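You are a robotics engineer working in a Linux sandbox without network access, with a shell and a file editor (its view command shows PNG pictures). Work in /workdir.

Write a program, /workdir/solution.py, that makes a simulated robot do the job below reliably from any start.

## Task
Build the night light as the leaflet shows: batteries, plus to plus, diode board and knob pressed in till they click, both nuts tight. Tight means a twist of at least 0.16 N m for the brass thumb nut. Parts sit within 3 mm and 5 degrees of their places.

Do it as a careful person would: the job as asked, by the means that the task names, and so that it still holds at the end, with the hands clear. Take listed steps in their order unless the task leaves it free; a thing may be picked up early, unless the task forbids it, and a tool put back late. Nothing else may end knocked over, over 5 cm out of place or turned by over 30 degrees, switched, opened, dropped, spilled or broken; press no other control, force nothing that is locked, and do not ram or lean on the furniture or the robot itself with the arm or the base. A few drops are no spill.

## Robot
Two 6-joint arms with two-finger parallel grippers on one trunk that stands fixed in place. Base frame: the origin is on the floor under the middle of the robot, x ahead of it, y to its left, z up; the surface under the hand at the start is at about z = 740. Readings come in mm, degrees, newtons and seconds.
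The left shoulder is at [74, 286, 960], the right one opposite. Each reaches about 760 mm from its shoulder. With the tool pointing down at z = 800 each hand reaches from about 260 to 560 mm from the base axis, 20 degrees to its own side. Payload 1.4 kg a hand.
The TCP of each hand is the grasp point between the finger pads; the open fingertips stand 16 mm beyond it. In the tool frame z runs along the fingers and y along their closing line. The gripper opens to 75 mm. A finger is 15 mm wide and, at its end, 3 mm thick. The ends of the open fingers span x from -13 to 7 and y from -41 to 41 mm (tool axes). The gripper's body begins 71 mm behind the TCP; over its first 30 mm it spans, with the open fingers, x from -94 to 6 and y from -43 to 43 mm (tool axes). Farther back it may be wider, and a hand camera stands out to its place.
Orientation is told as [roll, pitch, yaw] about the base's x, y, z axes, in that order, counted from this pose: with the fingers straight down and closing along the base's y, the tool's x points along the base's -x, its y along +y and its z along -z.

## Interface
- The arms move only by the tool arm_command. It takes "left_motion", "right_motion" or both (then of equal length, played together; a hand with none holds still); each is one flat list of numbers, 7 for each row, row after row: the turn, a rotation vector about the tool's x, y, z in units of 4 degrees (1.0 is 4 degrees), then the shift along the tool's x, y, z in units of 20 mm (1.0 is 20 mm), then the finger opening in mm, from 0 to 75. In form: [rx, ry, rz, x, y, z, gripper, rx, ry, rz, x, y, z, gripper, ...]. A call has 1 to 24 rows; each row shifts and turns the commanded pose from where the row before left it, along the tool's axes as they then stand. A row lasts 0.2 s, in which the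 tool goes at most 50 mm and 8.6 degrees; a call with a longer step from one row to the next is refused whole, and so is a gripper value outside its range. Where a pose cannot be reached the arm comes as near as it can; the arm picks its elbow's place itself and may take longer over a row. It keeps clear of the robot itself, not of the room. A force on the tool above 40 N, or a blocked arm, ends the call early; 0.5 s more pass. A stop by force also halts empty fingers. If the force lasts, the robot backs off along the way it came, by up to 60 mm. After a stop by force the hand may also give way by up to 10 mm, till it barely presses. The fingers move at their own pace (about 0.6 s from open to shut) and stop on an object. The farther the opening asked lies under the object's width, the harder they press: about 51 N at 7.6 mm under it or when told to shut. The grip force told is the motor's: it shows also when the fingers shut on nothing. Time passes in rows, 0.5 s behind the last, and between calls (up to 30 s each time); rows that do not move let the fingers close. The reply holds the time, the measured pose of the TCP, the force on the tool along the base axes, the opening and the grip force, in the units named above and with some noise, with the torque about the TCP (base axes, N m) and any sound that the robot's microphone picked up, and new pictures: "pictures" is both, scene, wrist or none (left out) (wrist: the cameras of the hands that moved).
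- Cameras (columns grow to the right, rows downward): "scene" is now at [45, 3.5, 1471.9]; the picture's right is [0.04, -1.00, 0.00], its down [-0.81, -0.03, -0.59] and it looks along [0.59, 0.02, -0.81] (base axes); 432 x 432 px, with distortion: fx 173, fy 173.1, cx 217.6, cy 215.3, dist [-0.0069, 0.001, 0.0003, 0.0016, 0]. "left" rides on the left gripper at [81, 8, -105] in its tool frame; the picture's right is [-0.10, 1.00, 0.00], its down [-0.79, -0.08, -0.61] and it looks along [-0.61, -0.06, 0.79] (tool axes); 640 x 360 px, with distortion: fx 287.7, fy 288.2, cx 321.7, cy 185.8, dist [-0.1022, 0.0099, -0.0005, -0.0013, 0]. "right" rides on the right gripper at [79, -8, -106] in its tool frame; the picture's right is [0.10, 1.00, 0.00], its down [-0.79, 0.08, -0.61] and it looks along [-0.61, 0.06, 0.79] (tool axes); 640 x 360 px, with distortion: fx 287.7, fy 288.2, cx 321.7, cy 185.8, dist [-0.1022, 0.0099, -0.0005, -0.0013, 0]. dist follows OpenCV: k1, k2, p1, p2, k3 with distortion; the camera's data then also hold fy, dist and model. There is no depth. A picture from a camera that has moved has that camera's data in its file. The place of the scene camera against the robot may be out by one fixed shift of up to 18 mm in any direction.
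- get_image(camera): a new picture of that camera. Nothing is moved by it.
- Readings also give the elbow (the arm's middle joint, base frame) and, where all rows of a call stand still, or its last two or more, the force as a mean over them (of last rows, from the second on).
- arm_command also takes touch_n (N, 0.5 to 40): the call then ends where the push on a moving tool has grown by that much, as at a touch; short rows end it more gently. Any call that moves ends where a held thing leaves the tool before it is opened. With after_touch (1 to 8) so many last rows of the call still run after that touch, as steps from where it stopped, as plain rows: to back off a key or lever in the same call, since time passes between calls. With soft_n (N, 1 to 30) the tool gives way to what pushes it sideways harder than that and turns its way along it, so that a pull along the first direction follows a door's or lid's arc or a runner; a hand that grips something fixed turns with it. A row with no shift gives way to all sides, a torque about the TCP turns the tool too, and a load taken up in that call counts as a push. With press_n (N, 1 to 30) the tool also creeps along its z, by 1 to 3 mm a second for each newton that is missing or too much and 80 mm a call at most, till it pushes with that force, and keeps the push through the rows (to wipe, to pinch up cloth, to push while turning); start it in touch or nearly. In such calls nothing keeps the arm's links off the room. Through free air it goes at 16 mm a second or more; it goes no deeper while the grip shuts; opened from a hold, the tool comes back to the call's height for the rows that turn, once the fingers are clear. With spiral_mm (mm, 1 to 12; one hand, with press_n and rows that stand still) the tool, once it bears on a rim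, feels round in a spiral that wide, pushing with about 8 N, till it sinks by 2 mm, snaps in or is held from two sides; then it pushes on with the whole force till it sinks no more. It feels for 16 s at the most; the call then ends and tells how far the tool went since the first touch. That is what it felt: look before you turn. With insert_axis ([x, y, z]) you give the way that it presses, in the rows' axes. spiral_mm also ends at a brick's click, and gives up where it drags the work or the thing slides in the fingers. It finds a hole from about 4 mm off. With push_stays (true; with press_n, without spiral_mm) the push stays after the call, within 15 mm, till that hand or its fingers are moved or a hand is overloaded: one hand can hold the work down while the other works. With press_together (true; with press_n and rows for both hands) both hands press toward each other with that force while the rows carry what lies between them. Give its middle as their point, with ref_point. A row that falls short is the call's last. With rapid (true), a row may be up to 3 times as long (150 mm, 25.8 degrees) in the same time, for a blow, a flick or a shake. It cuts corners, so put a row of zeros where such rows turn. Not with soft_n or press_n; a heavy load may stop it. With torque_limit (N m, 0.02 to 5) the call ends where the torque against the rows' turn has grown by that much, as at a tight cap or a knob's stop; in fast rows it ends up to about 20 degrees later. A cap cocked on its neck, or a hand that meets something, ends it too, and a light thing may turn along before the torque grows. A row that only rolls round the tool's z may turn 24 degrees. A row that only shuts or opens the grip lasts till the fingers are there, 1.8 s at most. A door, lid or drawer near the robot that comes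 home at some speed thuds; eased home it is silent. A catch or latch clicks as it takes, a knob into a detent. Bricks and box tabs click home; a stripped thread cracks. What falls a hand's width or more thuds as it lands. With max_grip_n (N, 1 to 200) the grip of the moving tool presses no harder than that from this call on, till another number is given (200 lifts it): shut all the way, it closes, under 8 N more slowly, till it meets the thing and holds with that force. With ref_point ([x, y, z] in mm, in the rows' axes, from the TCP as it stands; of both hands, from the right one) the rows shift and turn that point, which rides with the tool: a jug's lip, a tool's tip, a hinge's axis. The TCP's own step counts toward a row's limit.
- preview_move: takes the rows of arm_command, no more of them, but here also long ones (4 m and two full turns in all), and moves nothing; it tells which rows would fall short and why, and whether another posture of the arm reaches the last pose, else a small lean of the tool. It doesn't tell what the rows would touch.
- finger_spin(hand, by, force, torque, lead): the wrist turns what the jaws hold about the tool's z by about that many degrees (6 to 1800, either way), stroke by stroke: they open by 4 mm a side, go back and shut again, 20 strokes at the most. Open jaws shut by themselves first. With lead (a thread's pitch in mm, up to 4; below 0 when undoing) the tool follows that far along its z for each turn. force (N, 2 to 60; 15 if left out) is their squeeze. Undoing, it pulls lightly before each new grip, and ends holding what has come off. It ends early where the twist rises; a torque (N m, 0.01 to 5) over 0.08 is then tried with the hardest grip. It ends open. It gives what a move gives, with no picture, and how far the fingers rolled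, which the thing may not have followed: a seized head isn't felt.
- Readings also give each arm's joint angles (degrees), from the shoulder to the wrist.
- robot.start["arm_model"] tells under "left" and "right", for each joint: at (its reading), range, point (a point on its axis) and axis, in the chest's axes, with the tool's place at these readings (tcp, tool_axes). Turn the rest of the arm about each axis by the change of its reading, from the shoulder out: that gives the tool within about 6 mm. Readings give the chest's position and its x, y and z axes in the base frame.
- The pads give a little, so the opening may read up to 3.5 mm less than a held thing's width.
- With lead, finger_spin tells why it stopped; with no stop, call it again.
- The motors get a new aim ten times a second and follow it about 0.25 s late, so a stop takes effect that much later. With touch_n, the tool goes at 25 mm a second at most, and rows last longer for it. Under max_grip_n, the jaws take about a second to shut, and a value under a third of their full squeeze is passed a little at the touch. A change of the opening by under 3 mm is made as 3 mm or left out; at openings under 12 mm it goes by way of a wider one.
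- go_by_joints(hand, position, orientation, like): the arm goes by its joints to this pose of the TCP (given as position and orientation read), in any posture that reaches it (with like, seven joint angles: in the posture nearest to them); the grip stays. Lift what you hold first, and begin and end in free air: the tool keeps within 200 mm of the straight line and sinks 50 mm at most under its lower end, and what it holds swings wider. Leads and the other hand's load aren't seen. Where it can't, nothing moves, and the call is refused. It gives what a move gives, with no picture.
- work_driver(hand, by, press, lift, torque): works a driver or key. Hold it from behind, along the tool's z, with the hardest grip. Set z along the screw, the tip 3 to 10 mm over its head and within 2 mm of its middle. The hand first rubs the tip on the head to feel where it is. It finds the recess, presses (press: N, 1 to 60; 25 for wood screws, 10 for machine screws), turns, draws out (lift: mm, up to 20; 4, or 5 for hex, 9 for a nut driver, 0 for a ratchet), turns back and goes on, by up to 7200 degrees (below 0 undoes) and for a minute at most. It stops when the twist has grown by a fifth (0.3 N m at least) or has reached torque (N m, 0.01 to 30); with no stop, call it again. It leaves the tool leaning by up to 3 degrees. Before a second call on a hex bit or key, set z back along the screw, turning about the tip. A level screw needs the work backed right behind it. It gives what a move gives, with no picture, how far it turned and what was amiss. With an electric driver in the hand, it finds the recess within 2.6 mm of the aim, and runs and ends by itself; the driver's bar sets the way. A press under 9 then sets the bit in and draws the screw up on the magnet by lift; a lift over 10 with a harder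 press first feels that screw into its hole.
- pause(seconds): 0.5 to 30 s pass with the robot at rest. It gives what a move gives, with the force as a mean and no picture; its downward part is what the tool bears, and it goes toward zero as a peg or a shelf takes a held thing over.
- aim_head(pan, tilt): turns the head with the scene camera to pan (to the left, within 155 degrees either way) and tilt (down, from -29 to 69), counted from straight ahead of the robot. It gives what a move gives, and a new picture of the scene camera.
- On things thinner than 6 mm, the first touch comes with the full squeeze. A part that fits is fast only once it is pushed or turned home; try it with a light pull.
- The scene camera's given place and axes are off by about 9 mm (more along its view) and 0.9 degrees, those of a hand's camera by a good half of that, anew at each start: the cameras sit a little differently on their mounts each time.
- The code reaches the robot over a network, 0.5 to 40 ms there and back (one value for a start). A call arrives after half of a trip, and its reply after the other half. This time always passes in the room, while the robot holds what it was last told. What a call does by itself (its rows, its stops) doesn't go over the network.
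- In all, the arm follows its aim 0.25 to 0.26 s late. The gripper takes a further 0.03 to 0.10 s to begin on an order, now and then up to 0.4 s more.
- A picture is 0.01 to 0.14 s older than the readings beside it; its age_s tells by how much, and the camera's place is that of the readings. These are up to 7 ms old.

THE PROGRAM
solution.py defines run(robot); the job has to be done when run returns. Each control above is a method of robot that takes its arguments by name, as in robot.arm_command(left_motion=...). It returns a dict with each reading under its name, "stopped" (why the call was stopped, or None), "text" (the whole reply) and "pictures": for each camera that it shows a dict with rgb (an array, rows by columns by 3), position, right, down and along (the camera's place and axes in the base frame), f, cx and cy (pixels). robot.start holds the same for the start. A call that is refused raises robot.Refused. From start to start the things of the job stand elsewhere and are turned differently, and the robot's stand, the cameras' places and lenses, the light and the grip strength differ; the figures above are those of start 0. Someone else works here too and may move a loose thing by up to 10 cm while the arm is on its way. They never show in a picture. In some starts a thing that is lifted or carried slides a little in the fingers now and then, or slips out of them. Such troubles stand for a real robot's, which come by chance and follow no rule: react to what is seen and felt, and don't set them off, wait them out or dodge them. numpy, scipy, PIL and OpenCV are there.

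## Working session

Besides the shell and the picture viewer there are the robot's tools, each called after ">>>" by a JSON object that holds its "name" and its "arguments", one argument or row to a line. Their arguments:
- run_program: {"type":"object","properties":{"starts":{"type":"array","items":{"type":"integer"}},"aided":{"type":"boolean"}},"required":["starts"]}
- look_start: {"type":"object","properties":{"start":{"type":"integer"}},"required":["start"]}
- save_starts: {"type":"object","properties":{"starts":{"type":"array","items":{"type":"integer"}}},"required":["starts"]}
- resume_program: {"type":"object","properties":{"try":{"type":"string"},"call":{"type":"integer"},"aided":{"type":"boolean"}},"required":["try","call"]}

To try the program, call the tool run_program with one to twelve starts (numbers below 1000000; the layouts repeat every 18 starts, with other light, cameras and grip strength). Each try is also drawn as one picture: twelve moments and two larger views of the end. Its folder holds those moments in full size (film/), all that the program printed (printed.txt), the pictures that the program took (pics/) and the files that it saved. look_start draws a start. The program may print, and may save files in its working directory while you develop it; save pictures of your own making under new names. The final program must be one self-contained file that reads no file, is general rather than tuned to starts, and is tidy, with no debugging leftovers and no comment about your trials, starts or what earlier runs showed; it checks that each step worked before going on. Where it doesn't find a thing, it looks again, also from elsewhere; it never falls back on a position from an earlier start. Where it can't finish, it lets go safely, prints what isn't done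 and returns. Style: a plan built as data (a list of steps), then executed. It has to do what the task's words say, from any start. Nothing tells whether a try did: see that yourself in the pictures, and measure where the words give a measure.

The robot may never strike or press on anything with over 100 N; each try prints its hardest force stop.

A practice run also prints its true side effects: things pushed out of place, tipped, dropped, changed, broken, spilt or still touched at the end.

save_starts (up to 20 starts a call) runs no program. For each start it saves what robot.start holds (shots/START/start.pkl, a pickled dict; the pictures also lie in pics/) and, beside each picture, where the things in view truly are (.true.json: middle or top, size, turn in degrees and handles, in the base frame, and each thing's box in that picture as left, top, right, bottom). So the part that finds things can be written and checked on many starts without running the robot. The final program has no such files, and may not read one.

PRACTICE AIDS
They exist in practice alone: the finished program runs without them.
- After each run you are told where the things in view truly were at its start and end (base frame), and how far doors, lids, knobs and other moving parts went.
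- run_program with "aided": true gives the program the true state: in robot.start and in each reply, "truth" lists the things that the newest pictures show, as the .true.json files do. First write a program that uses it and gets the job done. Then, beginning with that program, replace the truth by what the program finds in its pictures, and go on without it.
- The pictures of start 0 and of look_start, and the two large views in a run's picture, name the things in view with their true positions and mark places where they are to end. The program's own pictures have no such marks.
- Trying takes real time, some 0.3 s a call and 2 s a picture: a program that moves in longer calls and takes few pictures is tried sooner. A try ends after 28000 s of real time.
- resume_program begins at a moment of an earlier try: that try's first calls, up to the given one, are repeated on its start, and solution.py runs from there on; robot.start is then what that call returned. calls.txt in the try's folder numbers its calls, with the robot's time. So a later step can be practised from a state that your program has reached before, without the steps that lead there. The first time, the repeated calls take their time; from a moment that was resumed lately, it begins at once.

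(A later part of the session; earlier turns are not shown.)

```bash
cd /workdir; cat src/m1_geometry.py src/m2_shapes.py src/m3_parts.py
```

```text
"""Builds the night light kit with two soft arms and their wrist cameras.

Lengths are in millimetres, angles in degrees, forces in newtons. Poses are 4x4
matrices, twists are [shift, turn]. One Kalman filter holds the errors of both
arms and cameras and the poses of all things; it is fed by fitting edge models
to the pictures. The job itself is the list PLAN at the end of the file.
"""
import itertools

import cv2
import numpy as np

RAD = np.pi / 180
TABLE_Z = 740.0


class Trouble(Exception):
    """A step did not work out; lost is a thing that has to be looked for anew."""

    def __init__(self, message, lost=None):
        super().__init__(message)
        self.lost = lost


# ---------------------------------------------------------------- geometry

def pose(shift=(0, 0, 0), turn=(0, 0, 0)):
    T = np.eye(4)
    T[:3, :3] = cv2.Rodrigues(np.asarray(turn, float) * RAD)[0]
    T[:3, 3] = shift
    return T


def rx(angle):
    return pose(turn=(angle, 0, 0))


def ry(angle):
    return pose(turn=(0, angle, 0))


def rz(angle):
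    return pose(turn=(0, 0, angle))


def at(x=0.0, y=0.0, z=0.0, yaw=0.0):
    return pose((x, y, z), (0, 0, yaw))


def from_twist(twist):
    return pose(twist[:3], twist[3:6])


def to_twist(T):
    return np.r_[T[:3, 3], cv2.Rodrigues(np.ascontiguousarray(T[:3, :3]))[0].ravel() / RAD]


def inverse(T):
    out = np.eye(4)
    out[:3, :3] = T[:3, :3].T
    out[:3, 3] = -T[:3, :3].T @ T[:3, 3]
    return out


def moved(T, points):
    return np.asarray(points, float) @ T[:3, :3].T + T[:3, 3]


def shifted(T, shift):
    out = T.copy()
    out[:3, 3] += shift
    return out


def adjoint(T):
    """Carries a twist from the frame T into the frame that T is given in."""
    out = np.zeros((6, 6))
    out[:3, :3] = out[3:, 3:] = T[:3, :3]
    out[:3, 3:] = RAD * np.cross(T[:3, 3], T[:3, :3].T).T
    return out


def yaw_of(T):
    return np.arctan2(T[1, 0], T[0, 0]) / RAD


def tilt_of(T):
    return np.arccos(np.clip(T[2, 2], -1, 1)) / RAD


def wrapped(angle):
    return (angle + 180) % 360 - 180


def unit(v):
    v = np.asarray(v, float)
    return v / (np.linalg.norm(v, axis=-1, keepdims=True) + 1e-12)


# -------------------------------------------------------------- kinematics

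DOWN = ry(180)
WRIST_TO_TCP = np.array([44.0, 0.0, 166.3])
FLANGE_TO_TOOL = DOWN @ pose(WRIST_TO_TCP)
UPPER_ARM, FOREARM, FOREARM_BEND, WRIST_LINK = 264.0, np.hypot(245, 60), np.arctan2(60, 245), 74.0
JOINT_LOW = np.array([-140.0, -22, 20, -86, 10, -116])
JOINT_HIGH = np.array([160.0, 112, 168, 86, 170, 116])
STAND_FRONT, STAND_TOP = 167.0, 866.0
HAND_CORNERS = np.array([(x, way * y, z) for way in (1, -1) for x, y, z in (
    (7, 45, 16), (7, 52, -45), (-15, 45, 0), (-35, 48, -20), (-55, 52, -35), (-75, 52, -44), (-98, 52, -48))], float)
STIFFNESS = np.array([80.0, 80, 80, 10, 10, 10]) * RAD


def shoulder(sign):
    return np.array([60.0, 300.0 * sign, 960.0])


def read_pose(reply, side):
    roll, pitch, yaw = reply[side + "_orientation"]
    return pose(reply[side + "_position"]) @ rz(yaw) @ ry(pitch) @ rx(roll) @ DOWN


def hinge(shift, axis, angle):
    """Poses that shift and then turn about a coordinate axis, for angles of any shape."""
    T = np.zeros(np.shape(angle) + (4, 4)) + np.eye(4)
    i, j = (axis + 1) % 3, (axis + 2) % 3
    T[..., i, i] = T[..., j, j] = np.cos(angle * RAD)
    T[..., j, i], T[..., i, j], T[..., :3, 3] = np.sin(angle * RAD), -np.sin(angle * RAD), shift
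    return T


def chain(sign, q):
    """The tool's pose, and a point and the axis of each joint, for joint angles of any leading shape."""
    links = ((shoulder(sign), 2, -sign, 0), ((20, 0, 0), 1, 1, 0), ((0, 0, UPPER_ARM), 1, 1, 90),
             ((245, 0, 60), 1, 1, 90), ((0, 0, -WRIST_LINK), 0, sign, 90), ((0, 0, 0), 2, sign, 0))
    T, points, axes = np.eye(4), [], []
    for angle, (shift, axis, way, zero) in zip(np.moveaxis(q, -1, 0), links):
        T = T @ hinge(shift, axis, way * (angle - zero))
        points.append(T[..., :3, 3])
        axes.append(way * T[..., :3, axis])
    return T @ FLANGE_TO_TOOL, np.stack(points, -2), np.stack(axes, -2)


def joints_for(sign, T):
    """Joint angles for tool poses of any leading shape; NaN where out of reach."""
    R = T[..., :3, :3]
    w = T[..., :3, 3] - R @ WRIST_TO_TCP - shoulder(sign)
    swing = np.arctan2(w[..., 1], w[..., 0])
    c, s = np.cos(swing)[..., None], np.sin(swing)[..., None]
    M = R @ DOWN[:3, :3]
    ahead, across = c * M[..., 0, :] + s * M[..., 1, :], c * M[..., 1, :] - s * M[..., 0, :]
    pitch = np.arctan2(ahead[..., 2], M[..., 2, 2])
    lean = np.arcsin(np.clip(-across[..., 2], -1, 1))
    roll = np.arctan2(across[..., 0], across[..., 1])
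    out = np.hypot(w[..., 0], w[..., 1]) + WRIST_LINK * np.sin(pitch) - 20
    up = w[..., 2] + WRIST_LINK * np.cos(pitch)
    cosine = (out ** 2 + up ** 2 - UPPER_ARM ** 2 - FOREARM ** 2) / (2 * UPPER_ARM * FOREARM)
    bend = np.where(abs(cosine) < 1, np.arccos(np.clip(cosine, -1, 1)), np.nan)
    q2 = np.arctan2(out, up) - np.arctan2(FOREARM * np.sin(bend), UPPER_ARM + FOREARM * np.cos(bend))
    q3 = bend + FOREARM_BEND
    return np.stack([-sign * swing, q2, q3, pitch + np.pi - q2 - q3,
                     np.pi / 2 + sign * lean, sign * roll], -1) / RAD


def joint_room(q):
    """Degrees left to the nearest joint limit."""
    return np.nan_to_num(np.minimum(q - JOINT_LOW, JOINT_HIGH - q), nan=-99).min(-1)


def stand_gap(sign, q, sink=0.0):
    """How far the hand stays from the robot's own stand, even if it is sent lower by sink."""
    tool = chain(sign, q)[0]
    corners = HAND_CORNERS @ np.swapaxes(tool[..., :3, :3], -1, -2) + tool[..., None, :3, 3]
    return np.maximum(corners[..., 0] - STAND_FRONT, corners[..., 2] - sink - STAND_TOP).min(-1)


def joint_torques(sign, q, point, force, torque=(0, 0, 0)):
    """Joint torques (N m) with which the tool exerts a force at a point, and a torque."""
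    _, points, axes = chain(sign, q)
    return (axes * (np.cross(point - points, force) / 1000 + torque)).sum(1)


def weight_torques(sign, q):
    """Roughly the torques (N m) that the arm's own weight puts on joints 2 to 5."""
    tool, points, axes = chain(sign, q)
    masses = ((1.0, moved(tool, (-44, 0, -110)), 5), (0.8, points[3], 3), (1.2, points[2], 2))
    out = np.zeros(6)
    for mass, centre, last in masses:
        out[:last] += (axes * np.cross(centre - points, (0, 0, -9.8e-3 * mass))).sum(1)[:last]
    return out[1:5]


# ------------------------------------------------------------- edge models
# A shape gives the edges that show from an eye point, one row for each sample:
# position, tangent, outward direction, and the colour in which the inside is
# richer than the outside.

DARK, LIGHT, GREY = (-1, -1, -1), (1, 1, 1), (-1, -0.3, 0.3)
WHITE, WOOD, WALNUT = (0, 0.3, 1), (1, 1, 0.5), (1, 0.2, -0.6)
YELLOW, BRASS, ORANGE = (0.6, 0.5, -1), (0.25, 0.1, -1), (0.6, -0.1, -1)
BLUE, GREEN = (-1, -0.4, 0.8), (-1, 0.5, -0.6)


def rounded(half_x, half_y, radius=0.0, centre=(0, 0), step=3.0):
    """Points and outward normals along a rectangle with round corners."""
    points, normals = [], []
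    for normal, reach, half in (((1, 0), half_x, half_y), ((0, 1), half_y, half_x),
                                ((-1, 0), half_x, half_y), ((0, -1), half_y, half_x)):
        normal, along = np.array(normal, float), np.array([-normal[1], normal[0]], float)
        count = int(round(2 * (half - radius) / step))
        for s in (np.arange(count) + 0.5) / max(count, 1) * 2 - 1:
            points.append(normal * reach + along * s * (half - radius))
            normals.append(normal)
        count = max(3, int(round(radius * np.pi / 2 / step))) if radius else 0
        for angle in (np.arange(count) + 0.5) / max(count, 1) * np.pi / 2:
            out = normal * np.cos(angle) + along * np.sin(angle)
            points.append(normal * (reach - radius) + along * (half - radius) + out * radius)
            normals.append(out)
    return np.array(points) + centre, np.array(normals)


def circle(radius, centre=(0, 0), step=2.0):
    return rounded(radius, radius, radius, centre, step)


def polygon(corners, step=3.0):
    """Points and outward normals along an open, counter-clockwise chain of corners."""
    points, normals = [], []
    for a, b in zip(np.array(corners[:-1], float), np.array(corners[1:], float)):
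        count = max(1, int(np.linalg.norm(b - a) / step))
        for s in (np.arange(count) + 1) / (count + 1):
            points.append(a + (b - a) * s)
            normals.append(unit([b[1] - a[1], a[0] - b[0]]))
    return np.array(points), np.array(normals)


def stroke(half_x, half_y, centre, count=3):
    """Points and outward normals on the two sides of a stroke along y."""
    points = [(way * half_x, y) for way in (1, -1) for y in np.linspace(-half_y, half_y, count)]
    return np.array(points) + centre, np.sign(points) * (1, 0)


def inward(outline):
    return outline[0], -outline[1]


def flat_edges(outline, z, colour):
    points, normals = outline
    zero = np.zeros(len(points))
    return np.c_[points, zero + z, -normals[:, 1], normals[:, 0], zero, normals, zero,
                 np.tile(unit(colour), (len(points), 1))]


def mark(outline, z, colour):
    """An outline that shows whole on a top face."""
    edges = flat_edges(outline, z, colour)
    return lambda eye: edges


def prism(outline, bottom, top, colour):
    """The silhouette of an upright wall of one colour."""
    low, high = flat_edges(outline, bottom, colour), flat_edges(outline, top, colour)

    def seen(eye):
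        facing = (unit(eye - high[:, :3]) * high[:, 6:9]).sum(1)
        near, far = (low, high) if eye[2] > (bottom + top) / 2 else (high, low)
        return np.r_[near[facing > 0.06], far[facing < 0]]
    return seen


def brink(outline, z, colour, least=0.1):
    """The upper edge of a wall, where that wall shows."""
    edges = flat_edges(outline, z, colour)
    return lambda eye: edges[(unit(eye - edges[:, :3]) * edges[:, 6:9]).sum(1) > least]


def rod(start, end, radius, colour, step=2.0):
    """The two side lines of a cylinder."""
    start, end = np.array(start, float), np.array(end, float)
    axis, count = unit(end - start), max(2, int(np.linalg.norm(end - start) / step))
    spine = start + (end - start) * ((np.arange(count) + 0.5) / count)[:, None]

    def seen(eye):
        toward = eye - start - axis * ((eye - start) @ axis)
        sine = radius / max(np.linalg.norm(toward), radius * 1.01)
        sides = [unit(toward) * sine + np.cross(axis, unit(toward)) * way * np.sqrt(1 - sine ** 2)
                 for way in (1, -1)]
        return np.concatenate([np.c_[spine + out * radius, np.tile(np.r_[axis, out, unit(colour)], (count, 1))]
                               for out in sides])
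    return seen


def turned(T, shape):
    """A shape that is given in the frame T."""
    back = inverse(T)

    def seen(eye):
        e = shape(moved(back, eye))
        return np.c_[moved(T, e[:, :3]), e[:, 3:6] @ T[:3, :3].T, e[:, 6:9] @ T[:3, :3].T, e[:, 9:]]
    return seen


def box(x, y, z):
    return np.array([x, y, z], float).T


# The outer front edge and the inner back edge of a finger, from its tip on:
# tool x, distance from the pad's plane, tool z.
FINGER_FRONT = np.array([(6.7, 2.8, 15.8), (7.0, 7.4, -11.4), (8.6, 16.0, -36.5)])
FINGER_BACK = np.array([(-3.9, 0.2, 16.6), (-17.7, 0.2, 1.1), (-46.8, 2.0, -32.0)])


def finger_edges(opening):
    rows = []
    for way in (1, -1):
        def place(p):
            return np.array([p[0], way * (p[1] + opening / 2), p[2]])
        tip = [FINGER_FRONT[0] * (1, 0.35, 1), FINGER_FRONT[0] * (1, 0.65, 1)]
        lines = [(tip, (0, 0, 1), 3), (FINGER_FRONT[0:2], (0, way, 0), 12), (FINGER_FRONT[1:3], (0, way, 0), 16)]
        if opening > 28:
            lines += [(FINGER_BACK[0:2], (0, -way, 0), 12), (FINGER_BACK[1:3], (0, -way, 0), 12)]
        for (a, b), out, count in lines:
            a, b = place(a), place(b)
            rows += [np.r_[a + (b - a) * s, unit(b - a), out, unit(DARK)] for s in np.linspace(0.12, 0.88, count)]
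    return np.array(rows)


def finger_corners(opening, way):
    """Corners of the two convex pieces of a finger."""
    inner = FINGER_FRONT * (1, 0, 1)
    root = [(7, 30, -52), (7, 0, -52), (-90, 0, -48), (-90, 25, -48)]
    pieces = (np.r_[FINGER_FRONT[:2], inner[:2], FINGER_BACK[:2]],
              np.r_[FINGER_FRONT[1:], inner[1:], FINGER_BACK[1:], root])
    return [(piece + (0, opening / 2, 0)) * (1, way, 1) for piece in pieces]


# ------------------------------------------------------------------- parts
# Every part has its origin in the middle of its underside, with x along its
# length; a battery has it in its centre, with x toward the plus end.

FEET, BASE_WEIGHT = 3.0, 7.0
SLATE_TOP, DECK, LAYER = 7.75, 14.55, 10.0
POST_X, POST_TOP, SHAFT_X, SHAFT_TOP = 104.0, 52.0, -24.0, 55.0
SLOT_X, SLOT_PITCH = 40.0, 16.0
CLIP_X, CLIP_Y, CLIP_FLOOR = -62.0, 11.5, 18.2
RAIL_TOP = 16.0
PLATE, WINDOW = rounded(117, 29, 10.3), inward(rounded(92, 23.1))


class Kind:
    """What one sort of thing looks like, and the boxes that it fills."""

    def __init__(self, name, shapes, solids, spins=None):
        self.name, self.shapes, self.solids, self.spins = name, shapes, np.array(solids), spins
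        self.low, self.high = self.solids[:, 0].min(0), self.solids[:, 1].max(0)

    def edges(self, eye):
        return np.concatenate([shape(eye) for shape in self.shapes])


def post_holes():
    return [mark(circle(3.05, (x, 0), 1.5), LAYER, DARK) for x in (-POST_X, POST_X)]


def slots(z):
    return [mark(rounded(40, 1.95, 0, (SLOT_X, y), 2.5), z, DARK) for y in (-SLOT_PITCH, 0, SLOT_PITCH)]


def ring_solids(bottom, top):
    return ([box((-92, 92), ys, (bottom, top)) for ys in ((-29, -23), (23, 29))]
            + [box(xs, (-29, 29), (bottom, top)) for xs in ((-117, -92), (92, 117))])


def base_kind(layers):
    """The base with so many of its three layers on it."""
    top = DECK + layers * LAYER
    shapes = [prism(rounded(125, 45), -0.4, SLATE_TOP, DARK)]
    shapes += [mark(stroke(1.1, 1.6, (x, -37)), 8.5, LIGHT) for x in (-24, -13, -9, -4.1, 3.1, 9.5, 20.6, 24.6, 29.5)]
    shapes += [[mark(PLATE, top, WALNUT)],
               [mark(PLATE, top, WALNUT), brink(WINDOW, top, LIGHT)],
               [prism(rim, top - LAYER, top, WHITE) for rim in (PLATE, WINDOW)],
               [mark(PLATE, top, WOOD), *slots(top), brink(PLATE, top - LAYER, DARK, 0.3), brink(PLATE, top - 2 * LAYER, LIGHT, 0.3)]][layers]
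    solids = [box((-125, 125), (-45, 45), (-FEET, SLATE_TOP)), box((-28, -20), (-4, 4), (DECK, SHAFT_TOP)),
              box((-117, 117), (-29, 29), (SLATE_TOP, top if layers == 3 else DECK))]
    solids += [box((x - 3, x + 3), (-3, 3), (DECK, POST_TOP)) for x in (-POST_X, POST_X)]
    if layers < 3:
        shapes += [prism(rounded(6.5, 6.5, 0, (SHAFT_X - 0.4, 0), 2), DECK, 27.2, GREEN)]
        solids += [box((-31, -17), (-7, 7), (DECK, 27))]
        solids += [box((x - 1, x + 1), (y - 5, y + 5), (DECK, 28.5)) for x in (-89, -35) for y in (-CLIP_Y, CLIP_Y)]
        solids += [box((-66, -58), (y - 2, y + 2), (DECK, 30)) for y in (-20.5, -2.2, 2.2, 20.5)]
        solids += ring_solids(DECK, top) if layers else []
    for y in () if layers else (-CLIP_Y, CLIP_Y):
        shapes += [mark(rounded(3.9, 1.3, 0, (-79, y), 2), DECK, LIGHT), mark(stroke(1.2, 2.5, (-45, y + 0.6), 2), DECK, LIGHT),
                   mark(stroke(3.5, 0.3, (-45, y + 0.6), 2), DECK, LIGHT), prism(stroke(8, 5, (CLIP_X, y), 5), DECK, CLIP_FLOOR, GREY)]
    return Kind("base", shapes, solids)


def frame_kind(name, whole, face=None):
    shapes = [prism(rim, 0, LAYER, whole) for rim in (PLATE, WINDOW)] + [brink(rim, LAYER, face) for rim in (PLATE, WINDOW) if face]
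    return Kind(name, shapes + post_holes(), ring_solids(0, LAYER))


def top_kind():
    shapes = [mark(PLATE, LAYER, WOOD), mark(circle(4.3, (SHAFT_X, 0), 1.5), LAYER, DARK)]
    return Kind("top plate", shapes + slots(LAYER) + post_holes(), [box((-117, 117), (-29, 29), (0, LAYER))])


def diode_kind():
    lamps = [mark(rounded(2.2, 2.2, 0, (x, y), 4), 10.6, YELLOW) for x in (-32, -16, 0, 16, 32) for y in (-16, 0, 16)]
    return Kind("diode board", lamps + [prism(rounded(48, 21, 3.5), 0, 10, WHITE)], [box((-48, 48), (-21, 21), (0, 10))])


def battery_kind():
    lying = ry(90)

    def rim(x, colour, way, on_skyline):
        """The arc of the mantle at x, with the colour on its side against the way."""
        ring = flat_edges(circle(7, step=1.5), 0, colour)
        radial = ring[:, 6:9] @ lying[:3, :3].T
        edges = np.c_[radial * 6.75 + (x, 0, 0), np.cross((1, 0, 0), radial), np.tile((way, 0, 0), (len(ring), 1)), ring[:, 9:]]

        def seen(eye):
            facing = (unit(eye - edges[:, :3]) * radial).sum(1)
            if on_skyline and (eye[0] - x) * way > 0:
                return np.c_[edges[:, :6], radial, edges[:, 9:]][facing < -0.35]
            return edges[facing > 0.35]
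        return seen
    shapes = [rod((-24, 0, 0), (8, 0, 0), 6.85, BLUE), rod((11, 0, 0), (23, 0, 0), 7.2, WHITE),
              rim(-25, BLUE, -1, True), rim(9.7, BLUE, 1, False), rim(23.8, WHITE, 1, True)]
    return Kind("battery", shapes, [box((-25, 25), (-7, 7), (-7, 7))], spins=0)


def round_kind(name, radius, bottom, top, colour):
    shapes = [prism(circle(radius, step=1.0), bottom, top, colour), rod((0, 0, bottom + 1), (0, 0, top - 1), radius + 0.1, colour)]
    return Kind(name, shapes, [box((-radius, radius), (-radius, radius), (0, 14))], spins=2)


def pane_kind(name, colour, half_outline):
    """A pane stands in its x-z plane; the outline runs up its +x side from the shoulder."""
    corners = half_outline + [(-x, z) for x, z in half_outline[-2::-1]]
    upright = rx(90)
    height = half_outline[-1][1]
    shapes = [turned(upright, prism(polygon(corners), -2, 2, colour))]
    flank = half_outline[1][1]
    return Kind(name, shapes, [box((-39, 39), (-2, 2), (0, 18)), box((-46, 46), (-2, 2), (18, flank)),
                               box((-33, 33), (-2, 2), (flank, height - 18)), box((-14, 14), (-2, 2), (height - 18, height))])


STAGES = [base_kind(layers) for layers in range(4)]
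BASE, TOP, DIODE, BATTERY = STAGES[0], top_kind(), diode_kind(), battery_kind()
WALNUT_FRAME = frame_kind("walnut frame", DARK, LIGHT)
WHITE_FRAME = frame_kind("white frame", WHITE)
LAYERS = [WALNUT_FRAME, WHITE_FRAME, TOP]
NUT = round_kind("nut", 11.55, 3.7, 13.4, BRASS)
KNOB = round_kind("knob", 9.65, -0.6, 13.1, DARK)
SUN = [(27 * np.cos(a * RAD), 32 + 27 * np.sin(a * RAD)) for a in range(0, 91, 10)]
ORANGE_PANE = pane_kind("orange pane", ORANGE, [(46, 18), (46, 31)] + SUN)
GREEN_PANE = pane_kind("green pane", GREEN, [(46, 18), (46, 46.5), (33, 78), (21, 52), (0, 94)])
BLUE_PANE = pane_kind("blue pane", BLUE, [(46, 18), (46, 82), (32, 104), (22, 94), (0, 128)])
PANE_BOARD = Kind("pane board",
                  [mark(polygon([(-135, -8), (-135, -122)], 4), 6, WALNUT), mark(polygon([(-127, -130), (127, -130)], 4), 6, WALNUT),
                   mark(polygon([(135, -122), (135, -8)], 4), 6, WALNUT), mark(polygon([(135, 8), (135, 122)], 4), 20, WALNUT),
                   mark(polygon([(127, 130), (-127, 130)], 4), 20, WALNUT), mark(polygon([(-135, 122), (-135, 8)], 4), 20, WALNUT),
                   brink(polygon([(-127, 0), (127, 0)], 4), 20, LIGHT)],
                  [box((-135, 135), (-130, 130), (0, 6)), box((-135, 135), (0, 130), (0, 20))]
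                  + [box((-99, -79), (y - 1.5, y + 1.5), (0, 10)) for y in (-40, -60, -90, -110)])
FRAME_BOARD = Kind("frame board", [mark(rounded(135, 130, 8, step=4), 6, WALNUT)],
                   [box((-135, 135), (-130, 130), (0, 6))] + [box((x - 5, x + 5), (-126, 126), (0, RAIL_TOP)) for x in (-96, 96)])
```

```bash
cd /workdir; cat src/m4_belief.py
```

```text
# ------------------------------------------------------------------ belief

class Belief:
    """Error-state Kalman filter. Its members own a slice of the state each."""

    SIZE = 200

    def __init__(self):
        self.P = np.zeros((self.SIZE, self.SIZE))
        self.members, self.used = [], 0

    def enrol(self, member, count):
        self.members.append(member)
        self.used += count
        return slice(self.used - count, self.used)

    def reset(self, slot, covariance):
        self.P[slot, :] = self.P[:, slot] = 0
        self.P[slot, slot] = covariance

    def absorb(self, linearise, information, gradient):
        """Takes in a quadratic cost on a deviation; linearise() gives the deviation and its Jacobian."""
        total = np.zeros(self.SIZE)
        for _ in range(3):
            deviation, A = linearise()
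            gain = self.P @ A.T @ np.linalg.inv(np.eye(len(A)) + information @ A @ self.P @ A.T)
            step = -gain @ (gradient + information @ (deviation - A @ total)) - total
            total += step
            for member in self.members:
                member.correct(step[member.slot])
        self.P -= gain @ information @ A @ self.P
        self.P = (self.P + self.P.T) / 2


class Thing:
    """A thing whose pose is known relative to its holder: an arm, another thing or the room."""

    def __init__(self, belief, kind):
        self.belief, self.kind, self.name = belief, kind, kind.name
        self.holder, self.local, self.known = None, np.eye(4), False
        self.slot = belief.enrol(self, 6)

    @property
    def pose(self):
        return self.local if self.holder is None else self.holder.pose @ self.local

    @property
    def position(self):
        return self.pose[:3, 3]

    def correct(self, step):
        self.local = self.local @ from_twist(step)

    def twists(self):
        """How the state's errors move the thing in the room."""
        out = np.zeros((6, Belief.SIZE)) if self.holder is None else self.holder.twists()
        out[:, self.slot] += adjoint(self.pose)
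        return out

    def noise(self, sigma, frame):
        A = adjoint(inverse(self.pose) @ (pose(self.position) if frame is None else frame)) * sigma
        if self.kind.spins is not None:
            A[3 + self.kind.spins] = 0
        return A @ A.T

    def put(self, T, sigma, holder=None, frame=None):
        """Sets the pose, with errors sigma in the given frame (the room's axes by default)."""
        self.holder, self.known = holder, True
        self.local = T if holder is None else inverse(holder.pose) @ T
        self.belief.reset(self.slot, self.noise(sigma, frame))

    def loosen(self, sigma, frame=None):
        self.belief.P[self.slot, self.slot] += self.noise(sigma, frame)

    def doubt(self, reference):
        """Standard errors of the pose relative to a reference, in the thing's own axes."""
        A = adjoint(inverse(self.pose)) @ (self.twists() - reference.twists())
        return np.sqrt(np.maximum(np.diag(A @ self.belief.P @ A.T), 0))


def camera_pose(picture):
    left, _, right = np.linalg.svd(np.array([picture[k] for k in ("right", "down", "along")]).T)
    T = pose(picture["position"])
    T[:3, :3] = left @ right
    return T


class ArmModel:
    """Where an arm's tool and camera truly are, given the motors' readings."""

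    OFFSET, SAG, MOUNT, LENS, SLACK = slice(0, 6), slice(6, 10), slice(10, 16), slice(16, 19), slice(19, 25)
    SLACK_SIGMA = np.array([0.13, 0.08, 0.1, 0.13, 0.13, 0.13])
    BACKLASH = np.array([0.22, 0.07, 0.05, 0.09, 0.12, 0.09])

    def __init__(self, belief, side, reply, picture):
        self.belief, self.side, self.sign = belief, side, 1 if side == "left" else -1
        self.slot = belief.enrol(self, 25)
        self.errors = np.zeros(25)
        self.errors[self.SAG] = 0.07, 0.1, 0.8, 0.5
        belief.reset(self.slot, np.diag(np.r_[[2.0] * 6, 0.04, 0.1, 0.25, 0.3, 3, 3, 7, 0.5, 0.5, 0.5,
                                              0.4, 1.5, 1.5, self.SLACK_SIGMA] ** 2))
        self.mount = inverse(read_pose(reply, side)) @ camera_pose(picture)
        self.motors = joints_for(self.sign, read_pose(reply, side))
        self.lag, self.opening = np.zeros(6), reply[side + "_opening"]

    def correct(self, step):
        self.errors += step

    def bias(self, motors):
        """True joint angles less the motors' angles, apart from the backlash."""
        out = self.errors[self.OFFSET] + self.errors[self.SLACK]
        out[1:5] += self.errors[self.SAG] * weight_torques(self.sign, motors)
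        return out

    @property
    def joints(self):
        return self.motors + self.bias(self.motors) - self.BACKLASH * self.lag

    @property
    def pose(self):
        return chain(self.sign, self.joints)[0]

    @property
    def eye(self):
        """The camera's pose in the tool's frame."""
        return self.mount @ from_twist(self.errors[self.MOUNT])

    @property
    def camera(self):
        return self.pose @ self.eye

    @property
    def lens(self):
        return self.errors[self.LENS]

    def twists(self):
        _, points, axes = chain(self.sign, self.joints)
        screws = np.c_[RAD * np.cross(points, axes), axes].T
        out = np.zeros((6, Belief.SIZE))
        own = out[:, self.slot]
        own[:, self.OFFSET] = own[:, self.SLACK] = screws
        own[:, self.SAG] = screws[:, 1:5] * weight_torques(self.sign, self.motors)
        return out

    def camera_twists(self):
        """How the state's errors move the camera and change its lens."""
        out = np.r_[self.twists(), np.zeros((3, Belief.SIZE))]
        own = out[:, self.slot]
        own[:6, self.MOUNT] = adjoint(self.camera)
        own[6:, self.LENS] = np.eye(3)
        return out

    def strain(self, degrees):
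        """Allows for the arm having been bent by a load."""
        index = np.arange(Belief.SIZE)[self.slot][self.SLACK]
        self.belief.P[index, index] += degrees ** 2

    def take_reading(self, reply, command=None):
        """Follows the motors; the play in a joint is partly drawn anew when it moves."""
        motors = joints_for(self.sign, read_pose(reply, self.side))
        travel = abs(motors - self.motors)
        self.lag = np.clip(self.lag + np.where(travel > 0.08, motors - self.motors, 0) / 0.2, -1, 1)
        if command is not None:
            self.lag = np.where(travel > 1, np.clip((command - motors) * 2, -1, 1), self.lag)
        keep = np.exp(-travel.max() / 25) * np.where(travel > 0.08, 0.9, 0.99)
        index = np.arange(Belief.SIZE)[self.slot][self.SLACK]
        self.errors[self.SLACK] *= keep
        P = self.belief.P
        P[index, :] *= keep[:, None]
        P[:, index] *= keep
        P[index, index] += (1 - keep ** 2) * self.SLACK_SIGMA ** 2
        self.motors, self.opening = motors, reply[self.side + "_opening"]


# ------------------------------------------------------------------ vision

def sample(image, pixels, how=cv2.INTER_LINEAR):
    pixels = np.asarray(pixels, np.float32)
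    flat = pixels.reshape(-1, pixels.shape[-2], 2)
    return cv2.remap(image, flat, None, how).reshape(pixels.shape[:-1] + image.shape[2:])


def hidden(points, eye, T, solids, margin=-0.4):
    """Which points lie behind boxes, given in the frame T, as seen from the eye."""
    back = inverse(T)
    start = moved(back, points)[:, None]
    ray = moved(back, eye) - start
    ray = np.where(abs(ray) < 1e-9, 1e-9, ray)
    a, b = (solids[:, 0] - margin - start) / ray, (solids[:, 1] + margin - start) / ray
    enter, leave = np.minimum(a, b).max(2), np.maximum(a, b).min(2)
    return ((enter < leave) & (leave > 0.02) & (enter < 1)).any(1)


class Fingers:
    """An arm's fingers, as a thing of exactly known pose."""

    name = "fingers"

    def __init__(self, arm):
        edges = finger_edges(arm.opening)
        self.kind = Kind("fingers", [lambda eye: edges], [box((0, 0), (0, 0), (0, 0))])
        self.pose_of, self.twists = (lambda: arm.pose), arm.twists

    @property
    def pose(self):
        return self.pose_of()


class View:
    """One picture. It is valid until its camera moves."""

    def __init__(self, source, picture, things):
        self.source, self.picture, self.things = source, picture, things
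        self.rgb = picture["rgb"]
        self.smooth = cv2.GaussianBlur(self.rgb.astype(np.float32), (0, 0), 0.8)
        self.slopes = [cv2.Sobel(self.smooth, cv2.CV_32F, dx, 1 - dx, scale=1 / 8) for dx in (1, 0)]
        self.draw_mask()

    def draw_mask(self):
        """Marks the pixels that show the room rather than the gripper."""
        self.free = np.ones(self.rgb.shape[:2], np.uint8)
        if isinstance(self.source, ArmModel):
            body = np.array([(x, y, -56) for x in (-98, 7) for y in (-50, 0, 50)] + [(7, -50, -70), (7, 50, -70)])
            for corners in [body] + [c for way in (1, -1) for c in finger_corners(self.source.opening, way)]:
                pixels = self.project(moved(inverse(self.source.eye), corners))
                cv2.fillConvexPoly(self.free, cv2.convexHull(pixels.round().astype(np.int32)), 0)
            self.free[-60:] = 0
            self.free = cv2.erode(self.free, np.ones((9, 9)))

    def project(self, points, lens_change=0):
        """Pixels of points in the camera's frame."""
        zoom, right, down = self.source.lens + lens_change
        p = self.picture
        k1, k2, p1, p2, k3 = p["dist"]
        depth = np.maximum(points[..., 2], 0.45 * np.hypot(points[..., 0], points[..., 1]) + 1)
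        x, y = points[..., 0] / depth, points[..., 1] / depth
        r = x * x + y * y
        bend = 1 + r * (k1 + r * (k2 + r * k3))
        return np.stack([p["f"] * (1 + zoom / 100) * (x * bend + 2 * p1 * x * y + p2 * (r + 2 * x * x)) + p["cx"] + right,
                         p["fy"] * (1 + zoom / 100) * (y * bend + 2 * p2 * x * y + p1 * (r + 2 * y * y)) + p["cy"] + down], -1)

    def pixels(self, points):
        return self.project(moved(inverse(self.source.camera), points))

    def shows(self, pixels, margin=4):
        return ((pixels > margin) & (pixels < np.array(self.free.shape[::-1]) - 1 - margin)).all(-1)

    def open_to(self, points, but=None):
        """Which points of the room are in plain sight."""
        pixels = self.pixels(points)
        good = self.shows(pixels)
        good[good] = self.free[tuple(pixels[good].round().astype(int).T[::-1])] > 0
        eye = self.source.camera[:3, 3]
        for other in self.things:
            if other.known and other is not but and good.any():
                margin = 1.3 if other.holder is self.source else -0.4
                good[good] = ~hidden(points[good], eye, other.pose, other.kind.solids, margin)
        return good

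    def visible_edges(self, thing, relative):
        eye = inverse(relative)[:3, 3]
        edges = thing.kind.edges(eye)
        if not isinstance(thing, Fingers):
            edges = edges[self.open_to(moved(self.source.camera @ relative, edges[:, :3]), but=thing)]
            if thing.kind.spins is None:
                edges = edges[~hidden(edges[:, :3], eye, np.eye(4), thing.kind.solids)]
        return edges

    def outline(self, edges, relative, lens_change):
        """Pixels of edge samples and their outward normals in the picture."""
        here, ahead, outside = (self.project(moved(relative, edges[:, :3] + 0.05 * step), lens_change)
                                for step in (0, edges[:, 3:6], edges[:, 6:9]))
        normals = unit((ahead - here)[:, ::-1] * (1, -1))
        return here, normals * np.where((normals * (outside - here)).sum(1) < 0, -1, 1)[:, None]

    def contrast(self, pixels, normals, colours, how=cv2.INTER_LINEAR):
        """How steeply the colours fall off along the normals."""
        return -sum((sample(slope, pixels, how) * colours).sum(-1) * normals[..., k] for k, slope in enumerate(self.slopes))

    def slide(self, pixels, normals, colours, reach, swing):
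        """Shifts and turns an outline in the picture to where it meets the most contrast."""
        pick = slice(None, None, 1 + len(pixels) // 120)
        centre = pixels.mean(0)
        radius = np.linalg.norm(pixels - centre, axis=1).max()
        steps = np.arange(-int(reach / 2), int(reach / 2) + 1) * 2.0
        shifts = np.stack(np.meshgrid(steps, steps), -1).reshape(-1, 1, 2)
        best, count = (-np.inf, pixels), min(6, int(swing * RAD * radius / 3))
        for angle in np.arange(-count, count + 1) * swing / max(count, 1):
            placed = (pixels - centre) @ rz(angle)[:2, :2].T + centre
            score = np.clip(self.contrast(placed[pick] + shifts, normals[pick], colours[pick]), -3, 7).mean(1)
            score -= 0.3 * ((shifts ** 2).sum((1, 2)) / reach ** 2 + (angle / swing) ** 2)
            if score.max() > best[0]:
                best = score.max(), placed + shifts[score.argmax()]
        return best[1]

    def snap(self, pixels, normals, colours, reach):
        """The nearest strong edge along each normal, and its strength."""
        offsets = np.arange(-reach - 0.5, reach + 0.6, 0.5)
        slope = self.contrast(pixels[:, None] + normals[:, None] * offsets[:, None],
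                              normals[:, None], colours[:, None], cv2.INTER_CUBIC)
        before, mid, after = slope[:, :-2], slope[:, 1:-1], slope[:, 2:]
        peaks = np.where((mid >= before) & (mid > after), mid, 0) * np.exp(-0.5 * (offsets[1:-1] / reach) ** 2)
        k = np.arange(len(pixels)), peaks.argmax(1)
        offset = offsets[1:-1][k[1]] + 0.25 * (before[k] - after[k]) / np.minimum(before[k] - 2 * mid[k] + after[k], -1e-6)
        return pixels + normals * np.clip(offset, -reach - 1, reach + 1)[:, None], peaks[k]

    def relation(self, thing):
        """The thing's pose in the camera, and how the state's errors change it and the lens."""
        A = self.source.camera_twists()
        A[:6] = adjoint(inverse(thing.pose)) @ (thing.twists() - A[:6])
        return inverse(self.source.camera) @ thing.pose, A

    def fit(self, thing):
        """Fits a thing's edges near where it is believed to be; None if too little of it shows."""
        start, A = self.relation(thing)
        prior = 2 * A @ self.source.belief.P @ A.T
        edges = self.visible_edges(thing, start)
        if len(edges) < 14:
            return None

        def distances(change, points, targets, normals):
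            def across(c):
                return ((self.project(moved(start @ from_twist(c), points), c[6:]) - targets) * normals).sum(1)
            errors = across(change)
            return errors, np.array([(across(change + 1e-3 * e) - errors) / 1e-3 for e in np.eye(9)]).T

        change = np.zeros(9)
        pixels, normals = self.outline(edges, start, 0)
        J = distances(change, edges[:, :3], pixels, normals)[1]
        spread = 2.2 * np.sqrt(((J @ prior) * J).sum(1).max())
        reaches = [r for r in (7, 4.5) if r < spread] + [3, 2]
        if spread > 6:
            reaches.insert(0, None)
        for reach in reaches:
            relative = start @ from_twist(change)
            edges = self.visible_edges(thing, relative)
            if len(edges) < 14:
                return None
            pixels, normals = self.outline(edges, relative, change[6:])
            if reach is None:
                swing = min(12.0, 2 * np.sqrt(np.diag(prior)[3:6].max())) + 0.1
                targets, trust = self.slide(pixels, normals, edges[:, 9:], min(spread, 50), swing), np.ones(len(edges))
            else:
                targets, strength = self.snap(pixels, normals, edges[:, 9:], reach)
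                trust = np.where(strength > 1.5, np.minimum(strength / 6, 1), 0)
            scale, bloat = 0.15 * (reach or 40) + 0.1, 0.0
            for _ in range(3):
                errors, J = distances(change, edges[:, :3], targets, normals)
                weights = trust / (1 + ((errors - bloat) / scale) ** 2) / (0.3 ** 2 * max(1, len(edges) / 40))
                # Blur moves all edges in or out by a common amount, which is left open.
                common = weights / (weights.sum() + 0.35 ** -2)
                weighted = J * weights[:, None] - np.outer(weights, common @ J)
                information, gradient = J.T @ weighted, errors @ weighted
                step = -prior @ np.linalg.solve(np.eye(9) + information @ prior, gradient - information @ change) - change
                change, gradient, errors = change + step, gradient + information @ step, errors + J @ step
                bloat = common @ errors
        matched = (trust > 0) & (abs(errors - bloat) < 0.8)
        # The model's size and squareness are only so good, which matters for small things.
        blur = 0.4 / np.linalg.norm(edges[:, :3] - edges[:, :3].mean(0), axis=1).max()
        depth = np.r_[inverse(relative)[:3, 3] * blur, np.zeros(6)]
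        flaws = np.outer(depth, depth) + np.diag(np.r_[[0.08] * 3, [0.3 * blur / RAD] * 3, 0, 0, 0] ** 2)
        soften = np.linalg.inv(np.eye(9) + information @ flaws)
        return Fit(start @ from_twist(change), self.source.lens + change[6:], soften @ information, soften @ gradient,
                   matched.mean(), matched.sum(), np.sqrt(max(-change @ gradient, 0)))

    def track(self, thing, slip=None, frame=None, least=0.55, only_slips=False):
        """Corrects the belief by this picture. True if the thing is there, False if not, None if out of sight.

        Where that explains the picture better, the thing is taken to have slipped, by about slip in the frame.
        """
        belief, best = self.source.belief, None
        before, seen = belief.P.copy(), None
        for scale in (0,) if slip is None else (0, 0.25, 1):
            if scale:
                thing.loosen(np.multiply(slip, scale), frame)
            found = self.fit(thing)
            if found:
                seen = False
                if found.surprise < 5 and found.share >= least and (not best or found.count > 1.04 * best[0].count + 3):
                    best = found, scale, belief.P.copy()
            belief.P[:] = before
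            if best and best[0].share > 0.94:
                break
        self.last = best and f"{best[0].share:.2f}/{best[0].count}/{best[0].surprise:.1f} slip {best[1]}"  # dbg
        if best and (best[1] or not only_slips):
            belief.P[:] = best[2]
            self.accept(thing, best[0])
        return True if best else seen

    def accept(self, thing, found):
        def linearise():
            relative, A = self.relation(thing)
            return np.r_[to_twist(inverse(found.relative) @ relative), self.source.lens - found.lens], A
        self.source.belief.absorb(linearise, found.information, found.gradient)


class Fit:
    """The outcome of fitting an edge model: the pose in the camera and the cost around it."""

    def __init__(self, relative, lens, information, gradient, share, count, surprise):
        self.relative, self.lens, self.information, self.gradient = relative, lens, information, gradient
        self.share, self.count, self.surprise = share, count, surprise
```

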